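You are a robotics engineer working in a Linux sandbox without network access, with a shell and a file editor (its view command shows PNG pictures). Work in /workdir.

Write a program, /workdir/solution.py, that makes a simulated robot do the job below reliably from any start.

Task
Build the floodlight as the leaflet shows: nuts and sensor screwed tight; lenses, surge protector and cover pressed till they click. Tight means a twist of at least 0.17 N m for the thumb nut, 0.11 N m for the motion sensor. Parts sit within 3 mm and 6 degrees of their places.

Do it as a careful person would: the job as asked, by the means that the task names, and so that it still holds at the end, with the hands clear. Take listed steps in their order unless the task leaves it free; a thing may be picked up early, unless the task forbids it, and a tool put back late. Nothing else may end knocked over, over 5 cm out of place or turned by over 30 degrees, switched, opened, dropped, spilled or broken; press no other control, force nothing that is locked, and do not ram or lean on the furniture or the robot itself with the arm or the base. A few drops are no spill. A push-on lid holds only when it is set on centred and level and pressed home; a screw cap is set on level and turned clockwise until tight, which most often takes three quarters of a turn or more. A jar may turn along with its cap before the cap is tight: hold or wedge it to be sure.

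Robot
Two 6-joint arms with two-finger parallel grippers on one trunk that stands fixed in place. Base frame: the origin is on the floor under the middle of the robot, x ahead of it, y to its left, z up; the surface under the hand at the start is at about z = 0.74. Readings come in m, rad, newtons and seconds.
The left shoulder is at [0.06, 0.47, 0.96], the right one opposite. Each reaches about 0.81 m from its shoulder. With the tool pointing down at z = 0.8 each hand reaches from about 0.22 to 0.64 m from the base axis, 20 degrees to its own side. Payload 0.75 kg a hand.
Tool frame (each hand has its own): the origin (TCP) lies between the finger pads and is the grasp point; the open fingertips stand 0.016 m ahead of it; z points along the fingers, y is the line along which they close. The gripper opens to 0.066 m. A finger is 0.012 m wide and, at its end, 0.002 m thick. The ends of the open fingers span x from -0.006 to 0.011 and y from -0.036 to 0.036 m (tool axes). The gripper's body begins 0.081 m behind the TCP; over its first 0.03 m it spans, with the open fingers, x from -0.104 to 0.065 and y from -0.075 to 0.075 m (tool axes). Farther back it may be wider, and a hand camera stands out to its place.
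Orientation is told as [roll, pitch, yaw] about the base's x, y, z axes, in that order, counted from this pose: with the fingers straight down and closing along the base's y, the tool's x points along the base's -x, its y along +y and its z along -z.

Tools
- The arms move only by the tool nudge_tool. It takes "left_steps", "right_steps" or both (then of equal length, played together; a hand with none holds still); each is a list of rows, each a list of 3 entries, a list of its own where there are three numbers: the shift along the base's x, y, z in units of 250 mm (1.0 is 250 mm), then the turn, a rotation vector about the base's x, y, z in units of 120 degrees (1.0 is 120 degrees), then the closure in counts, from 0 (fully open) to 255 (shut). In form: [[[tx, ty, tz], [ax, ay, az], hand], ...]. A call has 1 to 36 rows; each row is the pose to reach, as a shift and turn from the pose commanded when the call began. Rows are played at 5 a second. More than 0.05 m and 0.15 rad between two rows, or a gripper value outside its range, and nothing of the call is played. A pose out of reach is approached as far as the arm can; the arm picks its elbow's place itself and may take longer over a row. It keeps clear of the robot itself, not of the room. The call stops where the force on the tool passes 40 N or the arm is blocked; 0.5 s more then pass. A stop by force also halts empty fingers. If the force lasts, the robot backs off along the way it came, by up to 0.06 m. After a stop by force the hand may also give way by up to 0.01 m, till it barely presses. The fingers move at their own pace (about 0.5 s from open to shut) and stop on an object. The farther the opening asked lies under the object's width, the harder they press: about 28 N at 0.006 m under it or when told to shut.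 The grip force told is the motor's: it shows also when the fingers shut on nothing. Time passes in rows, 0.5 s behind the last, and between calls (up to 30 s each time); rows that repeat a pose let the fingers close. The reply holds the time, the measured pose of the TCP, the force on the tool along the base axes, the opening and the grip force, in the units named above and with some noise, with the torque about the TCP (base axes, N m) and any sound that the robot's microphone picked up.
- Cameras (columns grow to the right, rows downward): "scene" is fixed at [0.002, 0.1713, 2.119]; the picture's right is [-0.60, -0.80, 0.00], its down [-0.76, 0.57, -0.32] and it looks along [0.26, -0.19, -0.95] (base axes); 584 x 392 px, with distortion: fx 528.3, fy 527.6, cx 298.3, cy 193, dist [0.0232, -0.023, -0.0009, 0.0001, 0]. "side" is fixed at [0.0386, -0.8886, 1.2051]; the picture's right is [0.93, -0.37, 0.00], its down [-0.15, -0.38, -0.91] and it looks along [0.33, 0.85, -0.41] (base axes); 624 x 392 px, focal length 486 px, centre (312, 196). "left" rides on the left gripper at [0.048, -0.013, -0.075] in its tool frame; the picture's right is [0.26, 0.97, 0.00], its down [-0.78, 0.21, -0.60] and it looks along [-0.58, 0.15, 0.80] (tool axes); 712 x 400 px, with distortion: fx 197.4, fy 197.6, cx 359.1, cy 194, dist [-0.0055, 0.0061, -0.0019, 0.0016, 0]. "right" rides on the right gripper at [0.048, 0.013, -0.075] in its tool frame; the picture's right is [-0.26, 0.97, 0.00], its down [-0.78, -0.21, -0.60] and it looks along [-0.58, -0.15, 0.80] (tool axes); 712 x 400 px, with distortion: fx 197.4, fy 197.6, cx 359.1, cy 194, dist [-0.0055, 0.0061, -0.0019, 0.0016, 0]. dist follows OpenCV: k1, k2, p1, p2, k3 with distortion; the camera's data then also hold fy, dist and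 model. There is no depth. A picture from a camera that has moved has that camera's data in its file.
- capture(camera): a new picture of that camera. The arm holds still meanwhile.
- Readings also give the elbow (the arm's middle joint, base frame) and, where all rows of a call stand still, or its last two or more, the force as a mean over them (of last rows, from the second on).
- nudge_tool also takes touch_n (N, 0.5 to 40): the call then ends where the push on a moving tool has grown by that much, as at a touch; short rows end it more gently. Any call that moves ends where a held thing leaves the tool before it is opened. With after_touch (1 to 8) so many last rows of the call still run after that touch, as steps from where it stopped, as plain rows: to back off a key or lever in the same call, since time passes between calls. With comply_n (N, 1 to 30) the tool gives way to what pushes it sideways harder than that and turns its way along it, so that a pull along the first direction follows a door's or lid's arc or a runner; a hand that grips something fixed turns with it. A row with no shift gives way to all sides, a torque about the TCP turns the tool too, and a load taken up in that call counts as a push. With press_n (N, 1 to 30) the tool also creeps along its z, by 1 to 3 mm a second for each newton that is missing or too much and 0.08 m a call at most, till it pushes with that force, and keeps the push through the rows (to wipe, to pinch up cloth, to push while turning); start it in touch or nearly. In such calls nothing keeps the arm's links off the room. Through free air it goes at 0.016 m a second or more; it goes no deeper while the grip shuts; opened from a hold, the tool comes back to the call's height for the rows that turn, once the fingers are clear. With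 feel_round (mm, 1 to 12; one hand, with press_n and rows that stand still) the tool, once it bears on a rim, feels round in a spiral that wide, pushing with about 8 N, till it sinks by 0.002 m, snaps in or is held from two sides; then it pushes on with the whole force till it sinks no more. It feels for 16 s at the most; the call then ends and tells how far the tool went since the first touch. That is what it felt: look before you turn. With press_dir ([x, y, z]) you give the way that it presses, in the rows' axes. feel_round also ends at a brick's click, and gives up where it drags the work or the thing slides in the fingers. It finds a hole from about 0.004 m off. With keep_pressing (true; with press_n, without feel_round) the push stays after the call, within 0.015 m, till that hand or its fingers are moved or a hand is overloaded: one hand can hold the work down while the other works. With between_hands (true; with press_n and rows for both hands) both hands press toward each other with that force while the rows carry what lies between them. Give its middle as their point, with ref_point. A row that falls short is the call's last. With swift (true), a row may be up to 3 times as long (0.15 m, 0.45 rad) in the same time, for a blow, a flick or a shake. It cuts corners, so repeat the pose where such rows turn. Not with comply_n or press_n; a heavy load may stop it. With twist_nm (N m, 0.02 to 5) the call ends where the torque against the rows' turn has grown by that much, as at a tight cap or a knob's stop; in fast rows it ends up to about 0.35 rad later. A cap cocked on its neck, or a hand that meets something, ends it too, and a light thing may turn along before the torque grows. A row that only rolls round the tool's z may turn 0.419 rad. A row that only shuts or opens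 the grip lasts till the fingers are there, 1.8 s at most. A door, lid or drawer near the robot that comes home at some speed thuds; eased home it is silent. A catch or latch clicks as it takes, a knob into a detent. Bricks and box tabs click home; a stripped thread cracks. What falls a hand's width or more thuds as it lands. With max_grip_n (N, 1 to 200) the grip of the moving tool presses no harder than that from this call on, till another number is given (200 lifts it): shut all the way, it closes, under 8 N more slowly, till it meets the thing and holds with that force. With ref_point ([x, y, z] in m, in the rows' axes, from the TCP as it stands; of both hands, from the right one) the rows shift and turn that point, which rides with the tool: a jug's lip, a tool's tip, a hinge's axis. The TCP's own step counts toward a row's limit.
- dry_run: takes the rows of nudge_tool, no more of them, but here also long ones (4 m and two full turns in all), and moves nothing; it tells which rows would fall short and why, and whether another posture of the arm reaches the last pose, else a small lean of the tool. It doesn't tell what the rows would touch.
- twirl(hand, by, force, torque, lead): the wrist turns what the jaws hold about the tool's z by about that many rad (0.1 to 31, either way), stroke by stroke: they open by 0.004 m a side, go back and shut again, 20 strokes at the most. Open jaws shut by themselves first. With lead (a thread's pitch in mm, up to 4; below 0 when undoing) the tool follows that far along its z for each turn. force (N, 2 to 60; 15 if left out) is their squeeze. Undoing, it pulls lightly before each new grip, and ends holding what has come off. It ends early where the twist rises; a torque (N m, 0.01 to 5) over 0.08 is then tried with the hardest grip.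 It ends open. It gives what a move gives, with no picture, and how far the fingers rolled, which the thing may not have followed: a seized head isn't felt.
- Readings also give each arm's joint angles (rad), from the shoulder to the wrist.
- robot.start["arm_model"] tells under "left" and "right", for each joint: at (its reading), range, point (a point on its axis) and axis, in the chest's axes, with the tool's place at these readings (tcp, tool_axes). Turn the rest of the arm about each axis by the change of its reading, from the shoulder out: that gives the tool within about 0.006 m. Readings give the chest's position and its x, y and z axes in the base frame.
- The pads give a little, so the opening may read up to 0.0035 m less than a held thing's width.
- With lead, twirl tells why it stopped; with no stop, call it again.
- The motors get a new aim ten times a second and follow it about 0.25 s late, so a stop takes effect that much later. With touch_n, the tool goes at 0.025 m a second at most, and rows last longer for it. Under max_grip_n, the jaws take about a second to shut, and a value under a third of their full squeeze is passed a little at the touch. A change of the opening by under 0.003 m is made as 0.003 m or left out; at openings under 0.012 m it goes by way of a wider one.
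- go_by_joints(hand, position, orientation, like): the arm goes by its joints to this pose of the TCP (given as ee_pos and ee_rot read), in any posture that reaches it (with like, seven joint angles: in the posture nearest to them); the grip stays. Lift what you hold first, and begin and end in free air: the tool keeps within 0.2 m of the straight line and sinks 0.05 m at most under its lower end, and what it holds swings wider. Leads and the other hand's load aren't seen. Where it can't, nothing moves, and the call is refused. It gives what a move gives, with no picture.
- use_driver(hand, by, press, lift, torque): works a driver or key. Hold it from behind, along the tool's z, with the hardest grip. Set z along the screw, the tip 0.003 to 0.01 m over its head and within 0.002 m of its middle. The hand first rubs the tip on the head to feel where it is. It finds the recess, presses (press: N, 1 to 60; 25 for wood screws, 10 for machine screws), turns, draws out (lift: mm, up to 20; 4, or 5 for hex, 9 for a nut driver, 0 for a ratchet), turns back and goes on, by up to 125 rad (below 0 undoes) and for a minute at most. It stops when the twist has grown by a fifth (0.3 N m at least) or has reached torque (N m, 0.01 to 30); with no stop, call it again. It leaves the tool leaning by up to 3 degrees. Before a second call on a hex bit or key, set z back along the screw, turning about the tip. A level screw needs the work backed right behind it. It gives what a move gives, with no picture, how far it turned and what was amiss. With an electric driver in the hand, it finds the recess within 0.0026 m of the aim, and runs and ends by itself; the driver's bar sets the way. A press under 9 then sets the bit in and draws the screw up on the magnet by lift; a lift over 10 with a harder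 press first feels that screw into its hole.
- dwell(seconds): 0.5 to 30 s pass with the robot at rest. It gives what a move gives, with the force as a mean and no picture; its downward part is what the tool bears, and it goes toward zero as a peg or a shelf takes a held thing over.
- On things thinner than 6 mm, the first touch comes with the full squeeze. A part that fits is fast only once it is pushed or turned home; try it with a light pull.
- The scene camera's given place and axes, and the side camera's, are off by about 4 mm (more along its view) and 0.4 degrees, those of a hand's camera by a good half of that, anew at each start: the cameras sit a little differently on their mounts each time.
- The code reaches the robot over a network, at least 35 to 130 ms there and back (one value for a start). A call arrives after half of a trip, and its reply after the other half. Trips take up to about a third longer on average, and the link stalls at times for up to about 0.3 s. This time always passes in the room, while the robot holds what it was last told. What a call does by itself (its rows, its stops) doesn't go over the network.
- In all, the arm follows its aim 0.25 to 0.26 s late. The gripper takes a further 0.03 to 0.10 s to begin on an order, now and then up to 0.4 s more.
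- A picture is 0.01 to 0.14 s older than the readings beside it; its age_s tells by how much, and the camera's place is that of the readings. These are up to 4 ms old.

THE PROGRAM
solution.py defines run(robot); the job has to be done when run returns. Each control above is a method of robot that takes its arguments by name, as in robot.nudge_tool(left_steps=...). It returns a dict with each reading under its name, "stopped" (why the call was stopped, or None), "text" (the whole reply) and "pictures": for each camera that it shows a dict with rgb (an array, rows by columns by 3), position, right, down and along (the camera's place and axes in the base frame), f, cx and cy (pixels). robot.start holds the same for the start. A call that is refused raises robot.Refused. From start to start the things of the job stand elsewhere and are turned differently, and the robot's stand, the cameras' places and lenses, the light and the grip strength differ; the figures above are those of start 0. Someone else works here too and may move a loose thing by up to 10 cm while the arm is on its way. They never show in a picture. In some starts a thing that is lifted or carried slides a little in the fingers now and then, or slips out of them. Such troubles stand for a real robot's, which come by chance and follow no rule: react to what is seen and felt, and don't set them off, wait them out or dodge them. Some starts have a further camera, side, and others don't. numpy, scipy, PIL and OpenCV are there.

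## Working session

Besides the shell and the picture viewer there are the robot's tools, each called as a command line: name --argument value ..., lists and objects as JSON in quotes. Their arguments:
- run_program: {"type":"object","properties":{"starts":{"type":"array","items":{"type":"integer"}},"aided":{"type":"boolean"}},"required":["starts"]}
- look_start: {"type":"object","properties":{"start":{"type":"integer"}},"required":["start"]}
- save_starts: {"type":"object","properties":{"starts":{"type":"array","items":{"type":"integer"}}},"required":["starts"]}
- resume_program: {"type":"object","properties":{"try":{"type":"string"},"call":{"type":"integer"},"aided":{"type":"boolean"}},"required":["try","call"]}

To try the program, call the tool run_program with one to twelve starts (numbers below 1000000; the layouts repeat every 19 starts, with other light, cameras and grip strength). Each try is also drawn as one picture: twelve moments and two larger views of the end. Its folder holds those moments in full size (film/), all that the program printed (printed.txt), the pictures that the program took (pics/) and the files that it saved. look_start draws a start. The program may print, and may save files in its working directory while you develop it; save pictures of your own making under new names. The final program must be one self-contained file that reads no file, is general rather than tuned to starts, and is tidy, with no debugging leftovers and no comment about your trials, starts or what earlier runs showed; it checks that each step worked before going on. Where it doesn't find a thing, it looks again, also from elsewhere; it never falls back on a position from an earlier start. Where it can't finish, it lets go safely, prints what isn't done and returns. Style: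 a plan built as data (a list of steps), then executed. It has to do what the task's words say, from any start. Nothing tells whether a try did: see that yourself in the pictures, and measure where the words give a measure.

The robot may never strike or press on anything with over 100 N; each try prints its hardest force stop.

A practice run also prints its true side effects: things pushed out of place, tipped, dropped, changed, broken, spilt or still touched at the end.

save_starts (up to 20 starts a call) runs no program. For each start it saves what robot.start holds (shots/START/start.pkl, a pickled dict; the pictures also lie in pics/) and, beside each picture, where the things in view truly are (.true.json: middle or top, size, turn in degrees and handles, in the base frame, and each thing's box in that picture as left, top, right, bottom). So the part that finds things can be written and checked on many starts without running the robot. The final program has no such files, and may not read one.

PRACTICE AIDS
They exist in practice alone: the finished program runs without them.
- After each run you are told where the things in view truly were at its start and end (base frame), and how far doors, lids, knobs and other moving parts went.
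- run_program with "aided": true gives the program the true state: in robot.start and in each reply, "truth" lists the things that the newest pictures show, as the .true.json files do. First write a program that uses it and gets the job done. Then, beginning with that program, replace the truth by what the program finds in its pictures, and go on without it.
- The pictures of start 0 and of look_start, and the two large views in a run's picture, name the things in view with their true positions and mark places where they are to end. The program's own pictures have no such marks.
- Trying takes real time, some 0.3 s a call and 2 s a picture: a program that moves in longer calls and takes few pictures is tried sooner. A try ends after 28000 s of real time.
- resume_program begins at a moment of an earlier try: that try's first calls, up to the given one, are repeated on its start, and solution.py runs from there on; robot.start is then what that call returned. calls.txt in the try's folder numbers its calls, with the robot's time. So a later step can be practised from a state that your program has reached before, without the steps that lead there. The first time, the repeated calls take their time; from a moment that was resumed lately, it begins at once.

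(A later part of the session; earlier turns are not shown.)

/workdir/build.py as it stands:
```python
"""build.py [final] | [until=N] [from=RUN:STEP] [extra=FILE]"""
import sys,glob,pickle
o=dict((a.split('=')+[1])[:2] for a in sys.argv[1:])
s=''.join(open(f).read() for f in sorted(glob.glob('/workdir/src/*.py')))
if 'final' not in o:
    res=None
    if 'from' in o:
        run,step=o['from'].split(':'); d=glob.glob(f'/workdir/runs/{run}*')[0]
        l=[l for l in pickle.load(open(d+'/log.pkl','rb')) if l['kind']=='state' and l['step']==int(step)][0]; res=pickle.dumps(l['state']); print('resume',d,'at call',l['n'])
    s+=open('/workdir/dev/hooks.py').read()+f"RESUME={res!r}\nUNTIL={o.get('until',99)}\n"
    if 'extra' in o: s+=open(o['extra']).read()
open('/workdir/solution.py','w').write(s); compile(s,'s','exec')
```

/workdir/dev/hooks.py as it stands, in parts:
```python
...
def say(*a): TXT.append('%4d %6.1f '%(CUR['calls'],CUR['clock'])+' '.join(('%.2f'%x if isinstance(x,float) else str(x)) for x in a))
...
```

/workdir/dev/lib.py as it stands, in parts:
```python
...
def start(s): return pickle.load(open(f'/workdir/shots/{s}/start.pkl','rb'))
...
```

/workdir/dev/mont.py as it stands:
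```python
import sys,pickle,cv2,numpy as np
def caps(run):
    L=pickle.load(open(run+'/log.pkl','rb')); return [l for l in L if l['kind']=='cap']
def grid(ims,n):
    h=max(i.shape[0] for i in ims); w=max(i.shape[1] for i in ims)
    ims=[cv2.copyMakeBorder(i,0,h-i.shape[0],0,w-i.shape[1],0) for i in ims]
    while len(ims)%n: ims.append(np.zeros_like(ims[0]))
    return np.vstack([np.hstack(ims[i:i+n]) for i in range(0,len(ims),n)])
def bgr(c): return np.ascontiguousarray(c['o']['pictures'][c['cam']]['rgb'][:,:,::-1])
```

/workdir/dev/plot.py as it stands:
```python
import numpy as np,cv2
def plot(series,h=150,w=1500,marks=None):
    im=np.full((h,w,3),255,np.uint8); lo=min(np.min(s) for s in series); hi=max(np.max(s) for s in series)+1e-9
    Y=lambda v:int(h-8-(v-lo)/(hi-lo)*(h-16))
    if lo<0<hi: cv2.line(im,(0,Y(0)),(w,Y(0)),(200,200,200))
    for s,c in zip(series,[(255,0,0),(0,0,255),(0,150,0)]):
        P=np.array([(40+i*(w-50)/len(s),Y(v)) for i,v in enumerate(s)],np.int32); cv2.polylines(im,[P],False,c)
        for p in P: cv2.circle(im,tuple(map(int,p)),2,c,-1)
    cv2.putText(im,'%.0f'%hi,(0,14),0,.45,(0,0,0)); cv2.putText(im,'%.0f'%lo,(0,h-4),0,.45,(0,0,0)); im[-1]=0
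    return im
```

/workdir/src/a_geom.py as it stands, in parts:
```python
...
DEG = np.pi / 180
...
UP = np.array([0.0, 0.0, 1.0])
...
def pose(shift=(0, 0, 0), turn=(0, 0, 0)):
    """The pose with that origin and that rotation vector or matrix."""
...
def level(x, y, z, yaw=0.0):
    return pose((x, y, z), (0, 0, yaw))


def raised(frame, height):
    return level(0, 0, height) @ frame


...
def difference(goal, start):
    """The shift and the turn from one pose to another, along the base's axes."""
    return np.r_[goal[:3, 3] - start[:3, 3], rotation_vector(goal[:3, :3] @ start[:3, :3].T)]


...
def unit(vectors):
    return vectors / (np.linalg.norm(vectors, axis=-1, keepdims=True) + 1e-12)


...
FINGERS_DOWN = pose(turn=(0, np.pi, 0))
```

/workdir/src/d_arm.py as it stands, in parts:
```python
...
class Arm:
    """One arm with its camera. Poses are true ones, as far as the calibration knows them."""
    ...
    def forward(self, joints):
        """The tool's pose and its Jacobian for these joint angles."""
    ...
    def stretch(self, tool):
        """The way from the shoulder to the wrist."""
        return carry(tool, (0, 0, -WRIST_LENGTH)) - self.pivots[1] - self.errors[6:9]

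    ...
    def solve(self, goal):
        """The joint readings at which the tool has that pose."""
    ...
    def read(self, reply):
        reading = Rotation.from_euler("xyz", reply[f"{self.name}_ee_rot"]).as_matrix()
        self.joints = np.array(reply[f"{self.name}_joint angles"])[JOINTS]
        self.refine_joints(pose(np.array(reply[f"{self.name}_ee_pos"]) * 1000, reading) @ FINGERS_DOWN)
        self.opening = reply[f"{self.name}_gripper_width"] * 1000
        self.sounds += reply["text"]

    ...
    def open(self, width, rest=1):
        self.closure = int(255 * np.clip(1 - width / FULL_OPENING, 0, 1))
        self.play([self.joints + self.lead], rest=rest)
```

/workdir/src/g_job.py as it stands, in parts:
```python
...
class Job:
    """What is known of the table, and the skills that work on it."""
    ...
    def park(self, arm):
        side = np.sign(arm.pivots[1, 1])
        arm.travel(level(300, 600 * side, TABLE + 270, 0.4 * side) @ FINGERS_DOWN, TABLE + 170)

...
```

View /workdir/v/a.png

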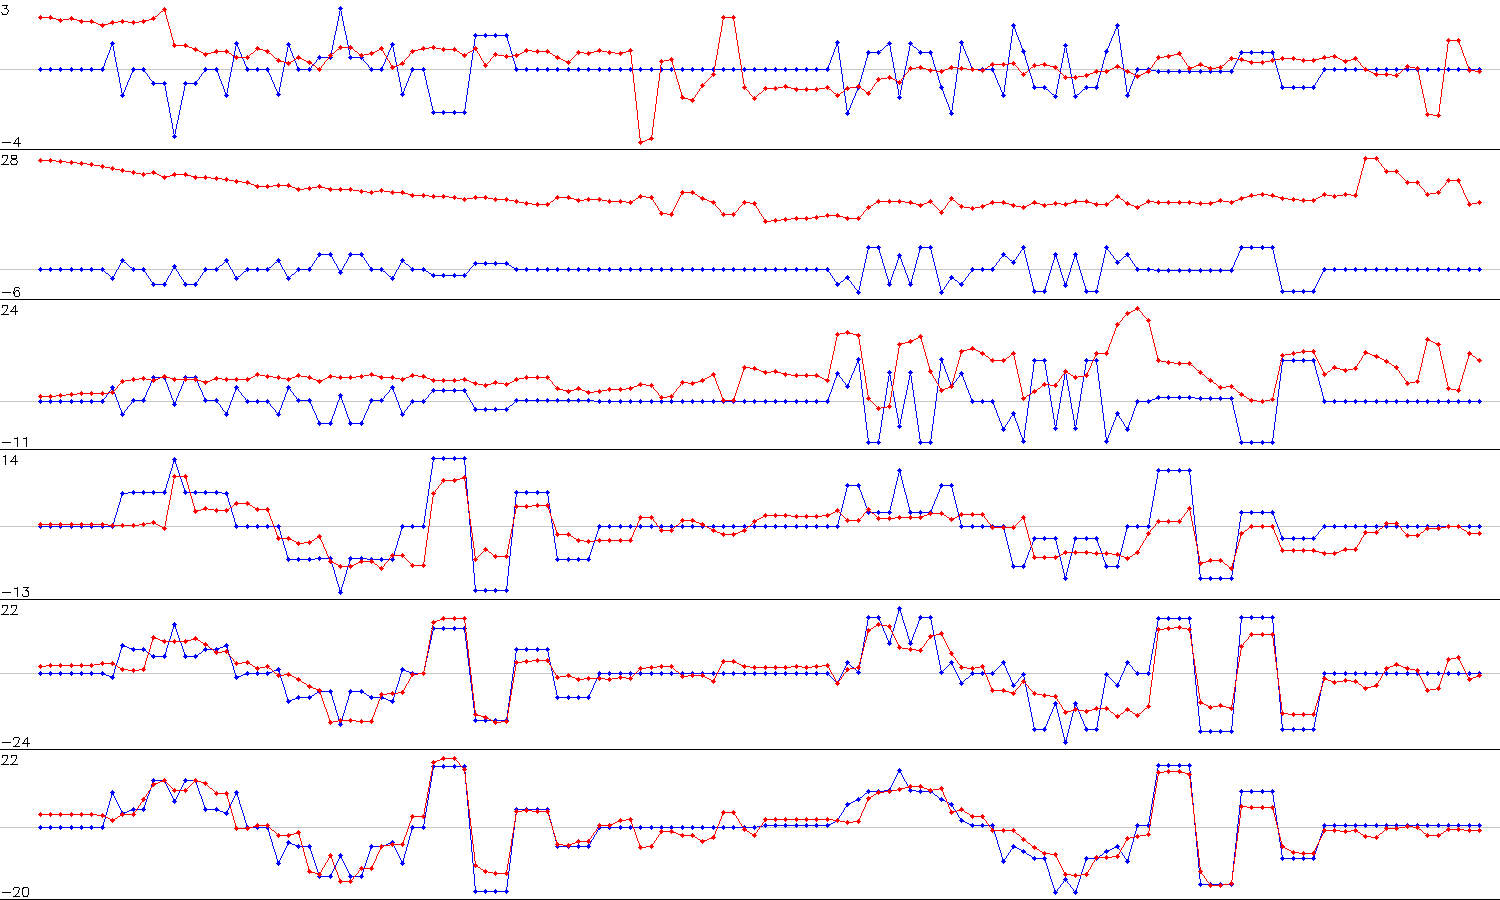

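```bash
cd /workdir
cat > dev/x2.py <<'E'
def _run(robot):
    j=Job(robot); a=j.arms[0]; j.park(j.arms[1]); R={}; rng=np.random.default_rng(0)
    for P,yaw in (((390,252,830),0),((385,-10,830),-90)):
        o=robot.go_by_joints(hand='left',position=[x/1000 for x in P],orientation=[0,0,yaw*DEG]); a.read(o)
        G=level(*P,yaw*DEG)@FINGERS_DOWN; C=[G]
        def go(*Ts):
            rows=[[(c[:3]/250).tolist(),(c[3:]/120/DEG).tolist(),0] for c in (difference(T,C[0]) for T in Ts)]
            a.read(robot.nudge_tool(left_steps=rows)); C[0]=Ts[-1]; e=difference(a.tool,C[0]); u=unit(a.stretch(G)*[1,1,0]); M=np.array([u,np.cross(UP,u),UP])
            return np.r_[M@e[:3],M@e[3:]*1000]
        for pat in range(4):
            E=[]
            for i in range(7):
                T=pose(G[:3,3]+rng.normal(0,1,3),level(0,0,0,rng.normal(0,.004))[:3,:3]@G[:3,:3]); q=a.solve(T)
                F=lambda d,s=1:a.forward(q+s*np.array(d)/1000)[0]
                if pat==0: e=go(raised(T,20),raised(T,20),raised(T,10),T)
                if pat==1: d=[12,-40,25,15,25,15]; e=go(F(d),F(d),F(d,.5),T)
                if pat==2: d=[12,-30,-25,15,55,15]; e=go(F(d),F(d),F(d,.5),T)
                if pat==3: d=[12,-30,-25,15,55,15]; e=go(F(d),F(d),F(d,.6),F(d,.3),F(d,.12),T)
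                e2=go(raised(T,-5)); e3=go(raised(T,-8),raised(T,-11)); E.append([e,e2-e,e3-e])
            E=np.array(E); R[P,pat]=E; say(P,pat,'e',E[:,0].mean(0),'sd',E[:,0].std(0),'\n   d5',E[:,1].mean(0)[[0,1,2,5]],E[:,1].std(0)[[0,1,2,5]],'d11',E[:,2].mean(0)[[0,1,2,5]],E[:,2].std(0)[[0,1,2,5]])
E
python3 build.py extra=dev/x2.py
```

```text
(no output)
```

run_program --starts '[0]' --aided true

```text
start 0: the program ran to its end; ended at 199 s after 171 calls; force stops 0; side effects: none; picture: runs/010_start0/film.png
truly, at the start (base frame, m): diode board middle [0.392, 0.252, 0.757], turned 0.0 degrees; lens plate middle [0.392, 0.328, 0.759], turned 0.0 degrees; lamp driver middle [0.348, -0.447, 0.751], turned 45.0 degrees; thumb nut middle [0.241, 0.001, 0.746], turned -111.0 degrees; thumb nut middle [0.553, 0.067, 0.746], turned -136.0 degrees; frosted lens middle [0.288, 0.159, 0.749], turned 27.0 degrees; frosted lens middle [0.382, -0.37, 0.749], turned 159.0 degrees; frosted lens middle [0.253, -0.408, 0.749], turned 67.0 degrees; frosted lens middle [0.257, -0.066, 0.749], turned 4.0 degrees; frosted lens middle [0.431, -0.465, 0.749], turned -112.0 degrees; surge protector middle [0.591, -0.383, 0.752], turned -111.0 degrees; gear cover middle [0.347, -0.283, 0.755], turned 158.0 degrees; motion sensor middle [0.638, -0.2, 0.755], turned 79.0 degrees; floodlight body middle [0.422, -0.001, 0.766], turned -90.0 degrees; leaflet middle [0.712, 0.074, 0.873], turned -91.0 degrees
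truly, at the end (base frame, m): diode board middle [0.392, 0.252, 0.757], turned 0.0 degrees; lens plate middle [0.392, 0.328, 0.759], turned 0.0 degrees; lamp driver middle [0.348, -0.447, 0.751], turned 45.0 degrees; thumb nut middle [0.241, 0.001, 0.746], turned -111.0 degrees; thumb nut middle [0.553, 0.067, 0.746], turned -136.0 degrees; frosted lens middle [0.288, 0.159, 0.749], turned 27.0 degrees; frosted lens middle [0.382, -0.37, 0.749], turned 159.0 degrees; frosted lens middle [0.253, -0.408, 0.749], turned 67.0 degrees; frosted lens middle [0.257, -0.066, 0.749], turned 4.0 degrees; frosted lens middle [0.431, -0.465, 0.749], turned -112.0 degrees; surge protector middle [0.591, -0.383, 0.752], turned -111.0 degrees; gear cover middle [0.347, -0.283, 0.755], turned 158.0 degrees; motion sensor middle [0.638, -0.2, 0.755], turned 79.0 degrees; floodlight body middle [0.422, -0.001, 0.766], turned -90.0 degrees; leaflet middle [0.712, 0.074, 0.873], turned -91.0 degrees
calls 171 clock 199.0
```

```bash
cd /workdir && ./lg 010
```

```text
 23 28.0 (390, 252, 830) 0 e [-1.95 -0.1 -1.63 0.28 8.39 0.36] sd [0.57 0.55 0.52 0.11 0.52 2.37] 
 d5 [0.03 -0.01 -0.15 -0.01] [0.46 0.17 0.33 0.52] d11 [0.03 -0.09 -0.15 -0.29] [0.34 0.11 0.41 0.44]
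 44 51.0 (390, 252, 830) 1 e [-6.58 -1.95 -4.49 -1.52 21.62 -0.15] sd [0.31 0.66 0.69 1.48 2.41 1.32] 
 d5 [1.66 0.16 1.29 -0.1 ] [0.4 0.11 0.24 1.1 ] d11 [3.37 0.15 1.67 0.65] [0.44 0.22 0.65 1.05]
 65 74.2 (390, 252, 830) 2 e [-1.91 -1.51 -1.44 -2.83 8.94 1.02] sd [0.3 0.87 0.55 1.46 1.6 0.81] 
 d5 [-0.06 0.25 -0.16 -0.14] [0.43 0.25 0.16 0.85] d11 [-0.03 0.32 -0.23 -0.43] [0.48 0.22 0.81 1.06]
 86 100.3 (390, 252, 830) 3 e [-1.94 -1.64 -1.27 -2.5 7.91 2.48] sd [0.32 0.68 0.38 2.24 2.29 2.73] 
 d5 [0.3 0.34 0.13 -0.87] [0.17 0.54 0.5 2.1 ] d11 [0.1 0.51 -0.13 -0.85] [0.4 0.59 0.61 2.11]
 108 125.5 (385, -10, 830) 0 e [-3.77 -0.35 -10.7 1.44 23.03 -1.66] sd [1.39 0.93 4.32 1.02 6.34 1.6 ] 
 d5 [0.68 0.14 2.39 0.24] [0.68 0.08 1.52 0.69] d11 [0.65 0.13 4.14 0.08] [0.92 0.1 2.86 0.79]
 129 149.1 (385, -10, 830) 1 e [-5.38 -0.61 -8.12 -3.47 25.88 1.55] sd [0.52 0.88 0.38 2.83 2.35 1.65] 
 d5 [1.62 0.52 1.51 -0.21] [0.69 0.53 1.16 0.84] d11 [2.41 0.7 2.1 -0.23] [0.79 0.37 1.53 1.38]
 150 172.6 (385, -10, 830) 2 e [-2.71 -0.99 -8.62 -2.74 18.94 2.79] sd [1.09 0.65 3.8 2.31 5.37 1.51] 
 d5 [0.02 0.16 1.1 -0.59] [0.33 0.2 1.12 0.9 ] d11 [-0.21 0.19 1.5 -0.59] [0.69 0.15 2.09 0.9 ]
 171 199.0 (385, -10, 830) 3 e [-3.77 -1.58 -9.13 -3.35 20.69 1.96] sd [1.01 0.53 1.96 2.15 4.31 3.23] 
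 d5 [0.33 0.21 1.76 -1.16] [1.25 0.45 1.89 1.93] d11 [1.09 0.44 3.41 -1.47] [1.18 0.52 2.18 2.54]
```

```bash
cd /workdir && cat > dev/t8.py <<'E'
from lib import *
np.set_printoptions(formatter={'float':lambda x:'%6.1f'%x})
class R_: start=start(0)
a=Arm(R_(),'left')
def series(run):
    L=[l for l in pickle.load(open(f'runs/{run}_start0/log.pkl','rb')) if l['kind']=='call']; C=None; out=[]
    for l in L:
        if l['name']=='go_by_joints' and l['kw']['hand']=='left': C=level(*np.array(l['kw']['position'])*1000,l['kw']['orientation'][2])@FINGERS_DOWN; rows=[]
        elif C is None: continue
        elif l['name']=='dwell': rows=[]
        elif 'left_steps' in l['kw']:
            rows=[pose(C[:3,3]+np.array(r[0])*250,pose(turn=np.array(r[1])*120*DEG)[:3,:3]@C[:3,:3]) for r in l['kw']['left_steps']]; C=rows[-1]
        else: continue
        a.read(l['o']); out.append((l['n'],l['name'],rows,C,a.joints.copy(),l['o']['clock']))
    return out
if __name__=='__main__':
  t=0
  for n,name,rows,C,q,clock in series('010'):
    if 87<=n<=102 or 45<=n<=65 and n%3==0: qc=a.solve(C); print(n,'%.1f'%(clock-t),C[:3,3],qc*1000,(q-qc)*1000)
    t=clock
E
python3 dev/t8.py
```

```text
45 1.5 [ 390.4  252.7  828.8] [ 581.5  367.4 1889.1    0.7  885.6  577.7] [   2.3    3.6    0.0    0.8    8.1    3.3]
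48 1.4 [ 389.6  250.8  831.7] [ 586.6  362.2 1885.5    0.7  894.5  583.5] [   1.6    1.5   -0.6    5.5    9.4   -1.8]
51 1.5 [ 390.3  251.7  831.6] [ 583.6  362.8 1885.0    0.7  894.3  587.8] [   0.7    4.7    0.5    6.3    2.2   -3.5]
54 1.6 [ 390.6  249.8  830.1] [ 587.3  369.4 1880.4    0.7  892.3  588.9] [  -1.6    1.9    0.5    3.2    6.8   -2.4]
57 1.4 [ 391.0  251.4  831.8] [ 583.4  364.3 1881.5    0.6  896.3  577.1] [   2.6    3.4    2.0    4.9    4.0    1.8]
60 1.4 [ 389.3  252.9  830.0] [ 582.5  362.2 1892.7    0.7  887.3  589.4] [   5.6    2.2    4.7    1.9    0.6    5.4]
63 1.5 [ 390.2  251.4  829.6] [ 584.6  367.1 1886.1    0.7  888.9  579.1] [   5.5    1.7    4.1    2.9    1.1    5.0]
87 2.1 [ 385.0  -10.0  830.0] [ 975.5  988.1  734.9   -0.4 1419.1 -595.9] [   0.4    3.9   21.2    0.8  -10.2    3.1]
88 1.4 [ 384.9   -9.8  830.7] [ 975.5  986.2  736.5   -0.4 1419.5 -599.0] [   0.5   12.1  -10.1   -0.1   12.5    0.3]
89 0.9 [ 384.9   -9.8  825.7] [ 975.5  991.1  743.6   -0.4 1407.4 -599.0] [  -0.2   14.0  -13.1    1.2   16.6   -0.5]
90 1.0 [ 384.9   -9.8  819.7] [ 975.5  997.5  751.4   -0.4 1393.2 -599.0] [  -0.0    8.7   -2.7    0.7    9.1   -1.2]
91 1.4 [ 386.4   -9.3  830.8] [ 972.8  988.6  731.2   -0.4 1422.3 -594.0] [   2.7   16.7    2.7   -2.7    4.1    0.4]
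92 0.9 [ 386.4   -9.3  825.8] [ 972.8  993.5  738.5   -0.4 1410.2 -594.0] [   2.9   12.2    2.3   -3.7    3.4    0.7]
93 1.0 [ 386.4   -9.3  819.8] [ 972.8  999.8  746.4   -0.4 1396.0 -594.0] [   2.7   11.8   -4.0   -3.2    9.4    0.5]
94 1.4 [ 385.8   -9.2  830.1] [ 973.6  986.5  738.0   -0.4 1417.7 -603.5] [   2.4   17.3   17.4   -3.2   -5.4    1.6]
95 0.8 [ 385.8   -9.2  825.1] [ 973.6  991.5  745.0   -0.4 1405.6 -603.5] [   1.8   12.1   12.8   -2.8   -5.1    0.9]
96 1.0 [ 385.8   -9.2  819.1] [ 973.6  997.9  752.8   -0.4 1391.5 -603.5] [   2.1    4.9   11.5   -3.9   -2.0    1.3]
97 1.5 [ 384.9  -10.8  828.6] [ 976.5  993.1  730.1   -0.4 1419.0 -593.9] [  -1.0    9.5    0.4   -1.0    3.9   -2.0]
98 0.8 [ 384.9  -10.8  823.6] [ 976.5  998.1  737.1   -0.4 1406.9 -593.9] [  -0.8    6.5    3.1   -1.5    1.4    0.3]
99 1.0 [ 384.9  -10.8  817.6] [ 976.5 1004.6  744.7   -0.4 1392.9 -593.9] [  -0.9    5.8    5.2   -1.5    0.1   -1.8]
100 1.4 [ 384.4  -11.0  829.0] [ 977.3  992.5  729.9   -0.4 1419.8 -593.0] [  -1.7   15.8    2.2   -1.5    4.0   -0.6]
101 0.9 [ 384.4  -11.0  824.0] [ 977.3  997.6  736.9   -0.4 1407.7 -593.0] [  -1.8   11.0    4.1   -2.1    0.5   -0.6]
102 1.0 [ 384.4  -11.0  818.0] [ 977.3 1004.0  744.6   -0.4 1393.6 -593.0] [  -1.8    4.9    9.5   -1.0   -0.3   -0.9]
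```

```bash
cd /workdir && cat > dev/t9.py <<'E'
from t8 import *
S=series('010')
D=[]
for k,(n,name,rows,C,q,clock) in enumerate(S):
    if len(rows)>=4:
        d=difference(a.forward(q)[0],C); D.append(np.r_[n,C[:3,3],d[:3],d[3:]*1000,(rows[-1]-S[k-1][3])[:3,3]])
D=np.array(D); E=(D[:,4:10].reshape(-1,7,6)-D[:,4:10].reshape(-1,7,6).mean(1,keepdims=True)).reshape(-1,6)
for nm,X in (('abs',D[:,1:3]),('rel',D[:,10:12])):
    res=[]
    for s in np.arange(.5,5,.001):
        r=np.round(X/s)*s-X
        if nm=='rel': r=np.cumsum(r.reshape(2,-1,2),1).reshape(-1,2)
        r=(r.reshape(-1,7,2)-r.reshape(-1,7,2).mean(1,keepdims=True)).reshape(-1,2)
        res.append((np.corrcoef(r.ravel(),E[:,:2].ravel())[0,1],s))
    print(nm,['%.2f %.3f'%x for x in sorted(res)[-5:]])
print(D[:14])
E
python3 dev/t9.py
```

```text
abs ['0.33 1.734', '0.33 2.364', '0.33 2.162', '0.35 2.639', '0.37 2.751']
rel ['0.24 1.100', '0.24 1.099', '0.24 1.098', '0.24 1.097', '0.24 1.096']
[[   3.0  390.1  251.9  830.6   -2.4    0.6   -1.7    3.9    5.9    3.6    0.1   -0.1    0.6]
 [   6.0  389.5  252.4  831.3   -1.3   -0.1   -1.6    5.0    7.0   -0.8   -0.7    0.5   11.7]
 [   9.0  389.3  250.7  829.4   -1.6    1.9   -2.0    5.0    7.0    3.8   -0.2   -1.6    9.1]
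 [  12.0  387.7  251.8  828.8   -1.5    1.5   -1.7    5.1    7.0   -1.1   -1.6    1.0   10.4]
 [  15.0  389.5  251.7  830.4   -1.3    0.4   -0.5    5.0    7.0   -0.2    1.8   -0.1   12.7]
 [  18.0  389.9  253.4  829.3   -1.6    0.7   -1.6    5.0    7.0    0.6    0.4    1.7    9.9]
 [  21.0  390.9  252.1  829.3   -2.1    1.8   -2.3    5.1    7.0   -3.3    1.0   -1.3   10.9]
 [  24.0  389.5  252.2  829.0   -6.4    2.0   -5.2   10.9   17.0    0.7   -1.4    0.1   10.7]
 [  27.0  389.8  252.5  830.2   -6.4    3.2   -5.5    7.0   16.0   -1.5    0.3    0.3   12.2]
 [  30.0  389.3  251.9  830.8   -6.5    2.7   -4.7   11.9   21.0   -1.1   -0.5   -0.7   11.6]
 [  33.0  388.7  253.5  831.3   -6.4    1.9   -4.4   11.9   19.0   -1.3   -0.6    1.6   11.6]
 [  36.0  390.3  251.7  831.5   -6.4    1.5   -3.6   11.9   19.1   -0.9    1.5   -1.8   11.1]
 [  39.0  391.8  253.3  830.4   -7.3    1.1   -3.6   11.0   17.0    0.7    1.5    1.6    9.9]
 [  42.0  390.0  252.7  828.7   -6.6    1.6   -4.5   10.0   23.0    2.3   -1.8   -0.7    9.4]]
```

```bash
cd /workdir && cat > dev/x3.py <<'E'
def _run(robot):
    j=Job(robot); a=j.arms[0]; j.park(j.arms[1])
    for P,yaw in (((450,470,860),0),((635,470,860),0)):
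        o=robot.go_by_joints(hand='left',position=[x/1000 for x in P],orientation=[0,0,yaw*DEG]); a.read(o)
        G=level(*P,yaw*DEG)@FINGERS_DOWN; C=[G]
        def go(*Ts):
            rows=[[(c[:3]/250).tolist(),(c[3:]/120/DEG).tolist(),0] for c in (difference(T,C[0]) for T in Ts)]
            robot.nudge_tool(left_steps=rows); C[0]=Ts[-1]
        for i in range(7): go(*[pose(np.array((-8,-8,20))*s)@G for s in (1,1,.5,0)])
        for ax in range(2):
            for s in [.4]*20+[-.4]*20: go(pose(np.eye(3)[ax]*s)@C[0])
E
python3 build.py extra=dev/x3.py
cat > dev/t9.py <<'E'
from t8 import *
from plot import plot
S=series(sys.argv[1]); c=[];q=[];pc=[];p=[]
for n,name,rows,C,qq,clock in S:
    if name=='go_by_joints': q0=a.solve(C); p0=C[:3,3]
    c.append((a.solve(C)-q0)*1000); q.append((qq-q0)*1000); pc.append(C[:3,3]-p0); p.append(a.forward(qq)[0][:3,3]-p0)
c,q,p,pc=map(np.array,(c,q,p,pc))
cv2.imwrite('v/a.png',np.vstack([plot([c[:,i],q[:,i]],h=130) for i in range(6)]+[plot([pc[:,i],p[:,i]],h=130) for i in range(3)]))
E
```

```text
(no output)
```

run_program --starts '[0]' --aided true

```text
start 0: the program ran to its end; ended at 161 s after 177 calls; force stops 0; side effects: none; picture: runs/011_start0/film.png
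truly, at the start (base frame, m): diode board middle [0.392, 0.252, 0.757], turned 0.0 degrees; lens plate middle [0.392, 0.328, 0.759], turned 0.0 degrees; lamp driver middle [0.348, -0.447, 0.751], turned 45.0 degrees; thumb nut middle [0.241, 0.001, 0.746], turned -111.0 degrees; thumb nut middle [0.553, 0.067, 0.746], turned -136.0 degrees; frosted lens middle [0.288, 0.159, 0.749], turned 27.0 degrees; frosted lens middle [0.382, -0.37, 0.749], turned 159.0 degrees; frosted lens middle [0.253, -0.408, 0.749], turned 67.0 degrees; frosted lens middle [0.257, -0.066, 0.749], turned 4.0 degrees; frosted lens middle [0.431, -0.465, 0.749], turned -112.0 degrees; surge protector middle [0.591, -0.383, 0.752], turned -111.0 degrees; gear cover middle [0.347, -0.283, 0.755], turned 158.0 degrees; motion sensor middle [0.638, -0.2, 0.755], turned 79.0 degrees; floodlight body middle [0.422, -0.001, 0.766], turned -90.0 degrees; leaflet middle [0.712, 0.074, 0.873], turned -91.0 degrees
truly, at the end (base frame, m): diode board middle [0.392, 0.252, 0.757], turned 0.0 degrees; lens plate middle [0.392, 0.328, 0.759], turned 0.0 degrees; lamp driver middle [0.348, -0.447, 0.751], turned 45.0 degrees; thumb nut middle [0.241, 0.001, 0.746], turned -111.0 degrees; thumb nut middle [0.553, 0.067, 0.746], turned -136.0 degrees; frosted lens middle [0.288, 0.159, 0.749], turned 27.0 degrees; frosted lens middle [0.382, -0.37, 0.749], turned 159.0 degrees; frosted lens middle [0.253, -0.408, 0.749], turned 67.0 degrees; frosted lens middle [0.257, -0.066, 0.749], turned 4.0 degrees; frosted lens middle [0.431, -0.465, 0.749], turned -112.0 degrees; surge protector middle [0.591, -0.383, 0.752], turned -111.0 degrees; gear cover middle [0.347, -0.283, 0.755], turned 158.0 degrees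; motion sensor middle [0.638, -0.2, 0.755], turned 79.0 degrees; leaflet middle [0.712, 0.074, 0.873], turned -91.0 degrees
calls 177 clock 160.8
```

```bash
cd /workdir && python3 dev/t9.py 011
```

```text
(no output)
```

View /workdir/v/a.png

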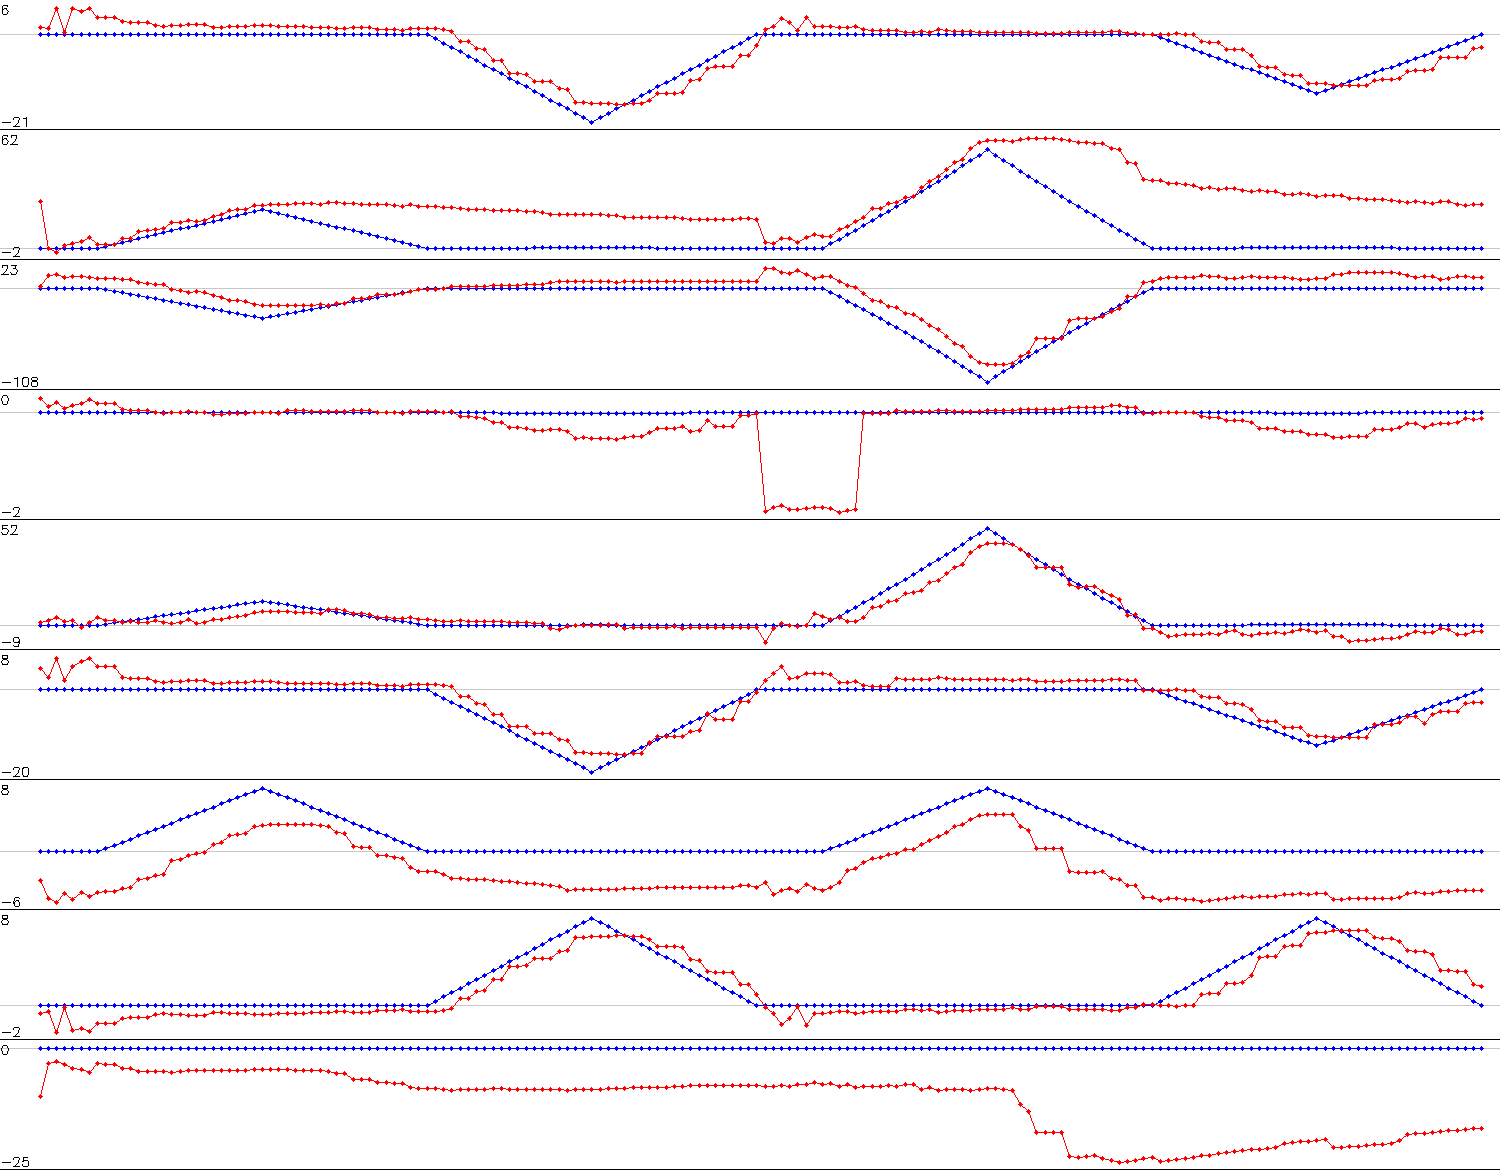

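```bash
cd /workdir && cat > dev/x4.py <<'E'
def _run(robot):
    j=Job(robot); a=j.arms[0]; j.park(j.arms[1])
    for P,amp in (((635,470,860),100),((635,470,860),25),((450,470,860),50)):
        o=robot.go_by_joints(hand='left',position=[x/1000 for x in P],orientation=[0,0,0]); a.read(o)
        G=level(*P)@FINGERS_DOWN; C=[G]; q0=a.solve(G)
        def go(*ds):
            Ts=[a.forward(q0+np.array(d)/1000)[0] for d in ds]
            rows=[[(c[:3]/250).tolist(),(c[3:]/120/DEG).tolist(),0] for c in (difference(T,C[0]) for T in Ts)]
            robot.nudge_tool(left_steps=rows); C[0]=Ts[-1]
        W=np.array([0,0,0,.5,1,1]); R=np.eye(6)[5]*amp
        for x in [*range(0,16,2),*range(16,-16,-2),*range(-16,1,2),20,-20,10,-10,0]: go(W*x+R,W*x)
E
python3 build.py extra=dev/x4.py
```

```text
(no output)
```

run_program --starts '[0]' --aided true

```text
start 0: the program ran to its end; ended at 126 s after 118 calls; force stops 0; side effects: none; picture: runs/012_start0/film.png
truly, at the start (base frame, m): diode board middle [0.392, 0.252, 0.757], turned 0.0 degrees; lens plate middle [0.392, 0.328, 0.759], turned 0.0 degrees; lamp driver middle [0.348, -0.447, 0.751], turned 45.0 degrees; thumb nut middle [0.241, 0.001, 0.746], turned -111.0 degrees; thumb nut middle [0.553, 0.067, 0.746], turned -136.0 degrees; frosted lens middle [0.288, 0.159, 0.749], turned 27.0 degrees; frosted lens middle [0.382, -0.37, 0.749], turned 159.0 degrees; frosted lens middle [0.253, -0.408, 0.749], turned 67.0 degrees; frosted lens middle [0.257, -0.066, 0.749], turned 4.0 degrees; frosted lens middle [0.431, -0.465, 0.749], turned -112.0 degrees; surge protector middle [0.591, -0.383, 0.752], turned -111.0 degrees; gear cover middle [0.347, -0.283, 0.755], turned 158.0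 degrees; motion sensor middle [0.638, -0.2, 0.755], turned 79.0 degrees; floodlight body middle [0.422, -0.001, 0.766], turned -90.0 degrees; leaflet middle [0.712, 0.074, 0.873], turned -91.0 degrees
truly, at the end (base frame, m): diode board middle [0.392, 0.252, 0.757], turned 0.0 degrees; lens plate middle [0.392, 0.328, 0.759], turned 0.0 degrees; lamp driver middle [0.348, -0.447, 0.751], turned 45.0 degrees; thumb nut middle [0.241, 0.001, 0.746], turned -111.0 degrees; thumb nut middle [0.553, 0.067, 0.746], turned -136.0 degrees; frosted lens middle [0.288, 0.159, 0.749], turned 27.0 degrees; frosted lens middle [0.382, -0.37, 0.749], turned 159.0 degrees; frosted lens middle [0.253, -0.408, 0.749], turned 67.0 degrees; frosted lens middle [0.257, -0.066, 0.749], turned 4.0 degrees; frosted lens middle [0.431, -0.465, 0.749], turned -112.0 degrees; surge protector middle [0.591, -0.383, 0.752], turned -111.0 degrees; gear cover middle [0.347, -0.283, 0.755], turned 158.0 degrees; motion sensor middle [0.638, -0.2, 0.755], turned 79.0 degrees
calls 118 clock 126.2
```

```bash
cd /workdir && python3 dev/t9.py 012
```

```text
(no output)
```

View /workdir/v/a.png

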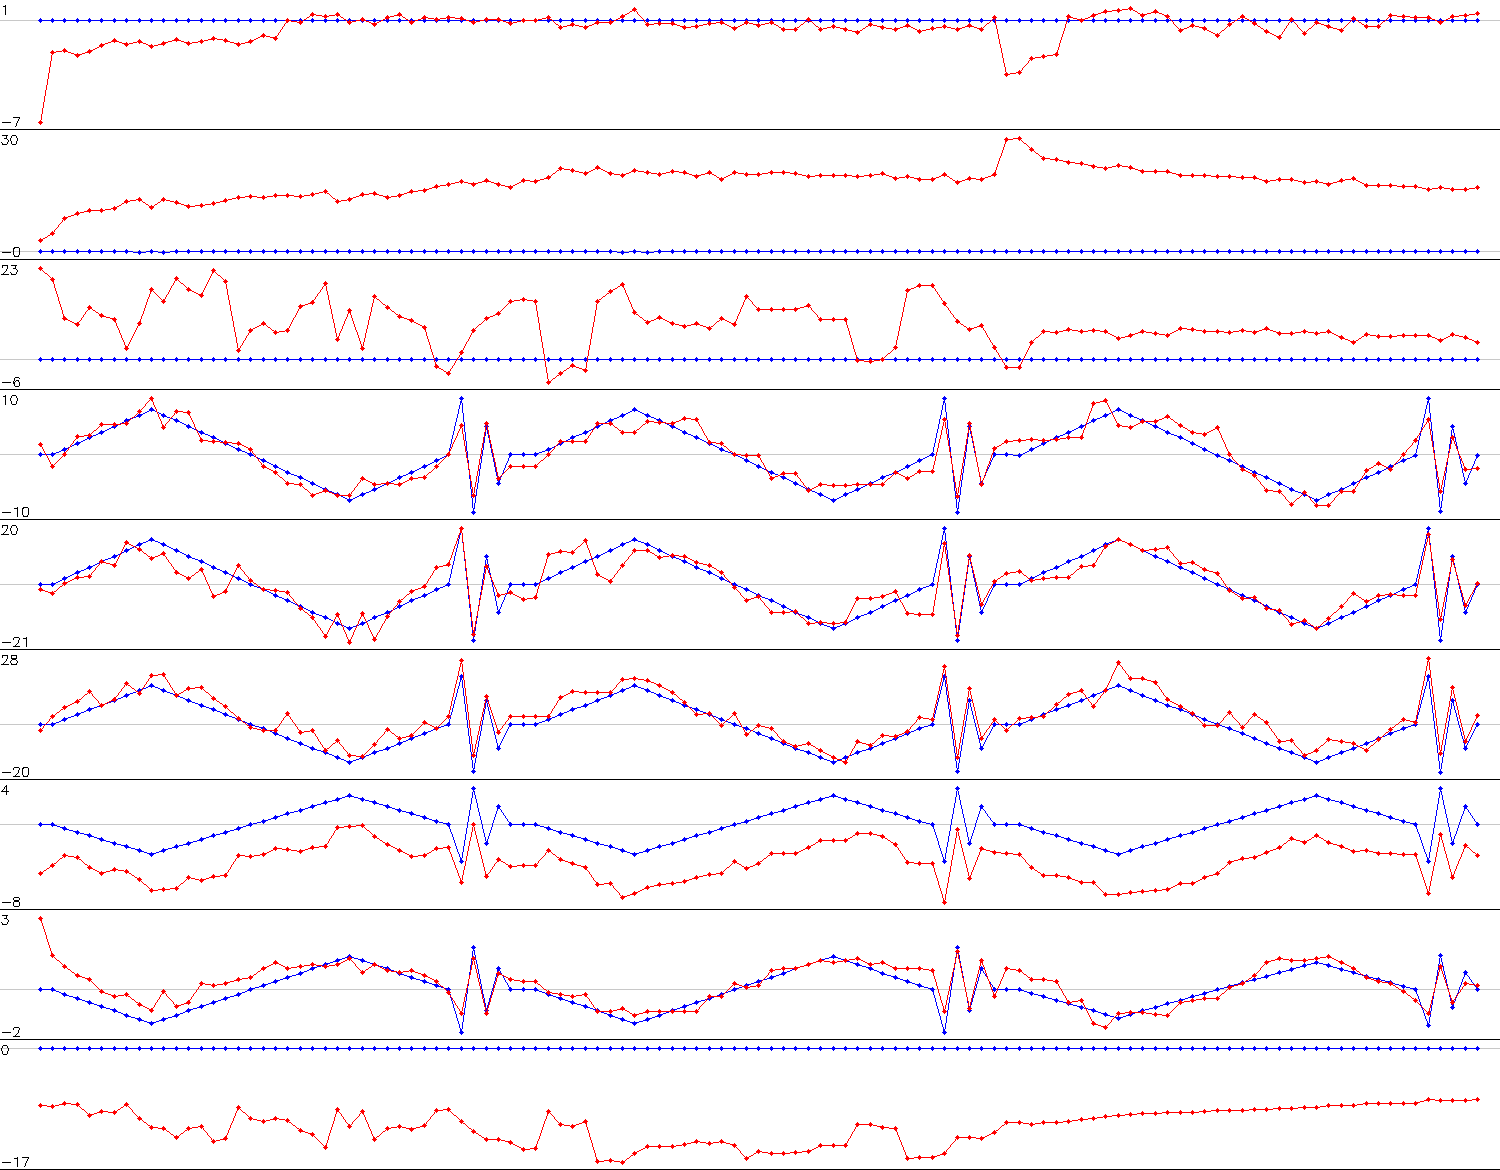

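```bash
cd /workdir
cat > dev/x5.py <<'E'
def _run(robot):
    j=Job(robot); j.park(j.arms[0]); D=[]; rng=np.random.default_rng(1)
    P=(320,-150,880); robot.go_by_joints(hand='right',position=[x/1000 for x in P],orientation=[0,0,1.0]); O=level(*P,1.0)@FINGERS_DOWN
    C=[(yaw,0,747,0) for yaw in range(0,181,15)]+[(yaw,0,z,0) for yaw in (0,90,180) for z in (737,755,762,770,780)]+[(yaw,lean,747,0) for yaw in (0,30,60,120,150,180) for lean in (-25,-12,12,25)]+[(90,0,747,120),(60,0,747,120)]
    for yaw,lean,z,g in C:
        lo,hi=160,320
        for i in range(6):
            x=(lo+hi)/2; rows=[]
            for G in (level(x+70,-150,860,yaw*DEG),level(x,-150,z,yaw*DEG)):
                c=difference(G@pose(turn=(0,lean*DEG,0))@FINGERS_DOWN@pose((0,0,-12)),O); rows.append([(c[:3]/250).tolist(),(c[3:]/120/DEG).tolist(),g])
            t=robot.r.dry_run(right_steps=rows)['text']
            if 'every row' in t: hi=x
            else: lo=x
        D.append((yaw,lean,z,g,hi))
    pickle.dump(D,open('r.pkl','wb')); say(' '.join('%d,%d,%d,%d:%d'%d for d in D))
E
python3 build.py extra=dev/x5.py
```

```text
(no output)
```

run_program --starts '[0]' --aided true

```text
start 0: the program ran to its end; ended at 44 s after 326 calls; force stops 0; side effects: none; picture: runs/013_start0/film.png
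truly, at the start (base frame, m): diode board middle [0.392, 0.252, 0.757], turned 0.0 degrees; lens plate middle [0.392, 0.328, 0.759], turned 0.0 degrees; lamp driver middle [0.348, -0.447, 0.751], turned 45.0 degrees; thumb nut middle [0.241, 0.001, 0.746], turned -111.0 degrees; thumb nut middle [0.553, 0.067, 0.746], turned -136.0 degrees; frosted lens middle [0.288, 0.159, 0.749], turned 27.0 degrees; frosted lens middle [0.382, -0.37, 0.749], turned 159.0 degrees; frosted lens middle [0.253, -0.408, 0.749], turned 67.0 degrees; frosted lens middle [0.257, -0.066, 0.749], turned 4.0 degrees; frosted lens middle [0.431, -0.465, 0.749], turned -112.0 degrees; surge protector middle [0.591, -0.383, 0.752], turned -111.0 degrees; gear cover middle [0.347, -0.283, 0.755], turned 158.0 degrees; motion sensor middle [0.638, -0.2, 0.755], turned 79.0 degrees; floodlight body middle [0.422, -0.001, 0.766], turned -90.0 degrees; leaflet middle [0.712, 0.074, 0.873], turned -91.0 degrees
truly, at the end (base frame, m): diode board middle [0.392, 0.252, 0.757], turned 0.0 degrees; lens plate middle [0.392, 0.328, 0.759], turned 0.0 degrees; lamp driver middle [0.348, -0.447, 0.751], turned 45.0 degrees; thumb nut middle [0.241, 0.001, 0.746], turned -111.0 degrees; thumb nut middle [0.553, 0.067, 0.746], turned -136.0 degrees; frosted lens middle [0.288, 0.159, 0.749], turned 27.0 degrees; frosted lens middle [0.382, -0.37, 0.749], turned 159.0 degrees; frosted lens middle [0.253, -0.408, 0.749], turned 67.0 degrees; frosted lens middle [0.257, -0.066, 0.749], turned 4.0 degrees; frosted lens middle [0.431, -0.465, 0.749], turned -112.0 degrees; surge protector middle [0.591, -0.383, 0.752], turned -111.0 degrees; gear cover middle [0.347, -0.283, 0.755], turned 158.0 degrees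; motion sensor middle [0.638, -0.2, 0.755], turned 79.0 degrees; floodlight body middle [0.422, -0.001, 0.766], turned -90.0 degrees; open polybag middle [0.413, 0.96, 0.779]
calls 2 clock 5.3
```

```bash
cd /workdir && tail -1 runs/013_start0/log.txt
```

```text
   2    5.3 0,0,747,0:235 15,0,747,0:235 30,0,747,0:232 45,0,747,0:242 60,0,747,0:250 75,0,747,0:252 90,0,747,0:252 105,0,747,0:255 120,0,747,0:252 135,0,747,0:242 150,0,747,0:232 165,0,747,0:217 180,0,747,0:202 0,0,737,0:242 0,0,755,0:205 0,0,762,0:205 0,0,770,0:205 0,0,780,0:200 90,0,737,0:252 90,0,755,0:237 90,0,762,0:237 90,0,770,0:237 90,0,780,0:235 180,0,737,0:202 180,0,755,0:202 180,0,762,0:202 180,0,770,0:202 180,0,780,0:200 0,-25,747,0:277 0,-12,747,0:260 0,12,747,0:192 0,25,747,0:182 30,-25,747,0:272 30,-12,747,0:257 30,12,747,0:220 30,25,747,0:207 60,-25,747,0:285 60,-12,747,0:260 60,12,747,0:240 60,25,747,0:232 120,-25,747,0:232 120,-12,747,0:240 120,12,747,0:260 120,25,747,0:275 150,-25,747,0:205 150,-12,747,0:220 150,12,747,0:295 150,25,747,0:320 180,-25,747,0:177 180,-12,747,0:190 180,12,747,0:300 180,25,747,0:320 90,0,747,120:252 60,0,747,120:250
```

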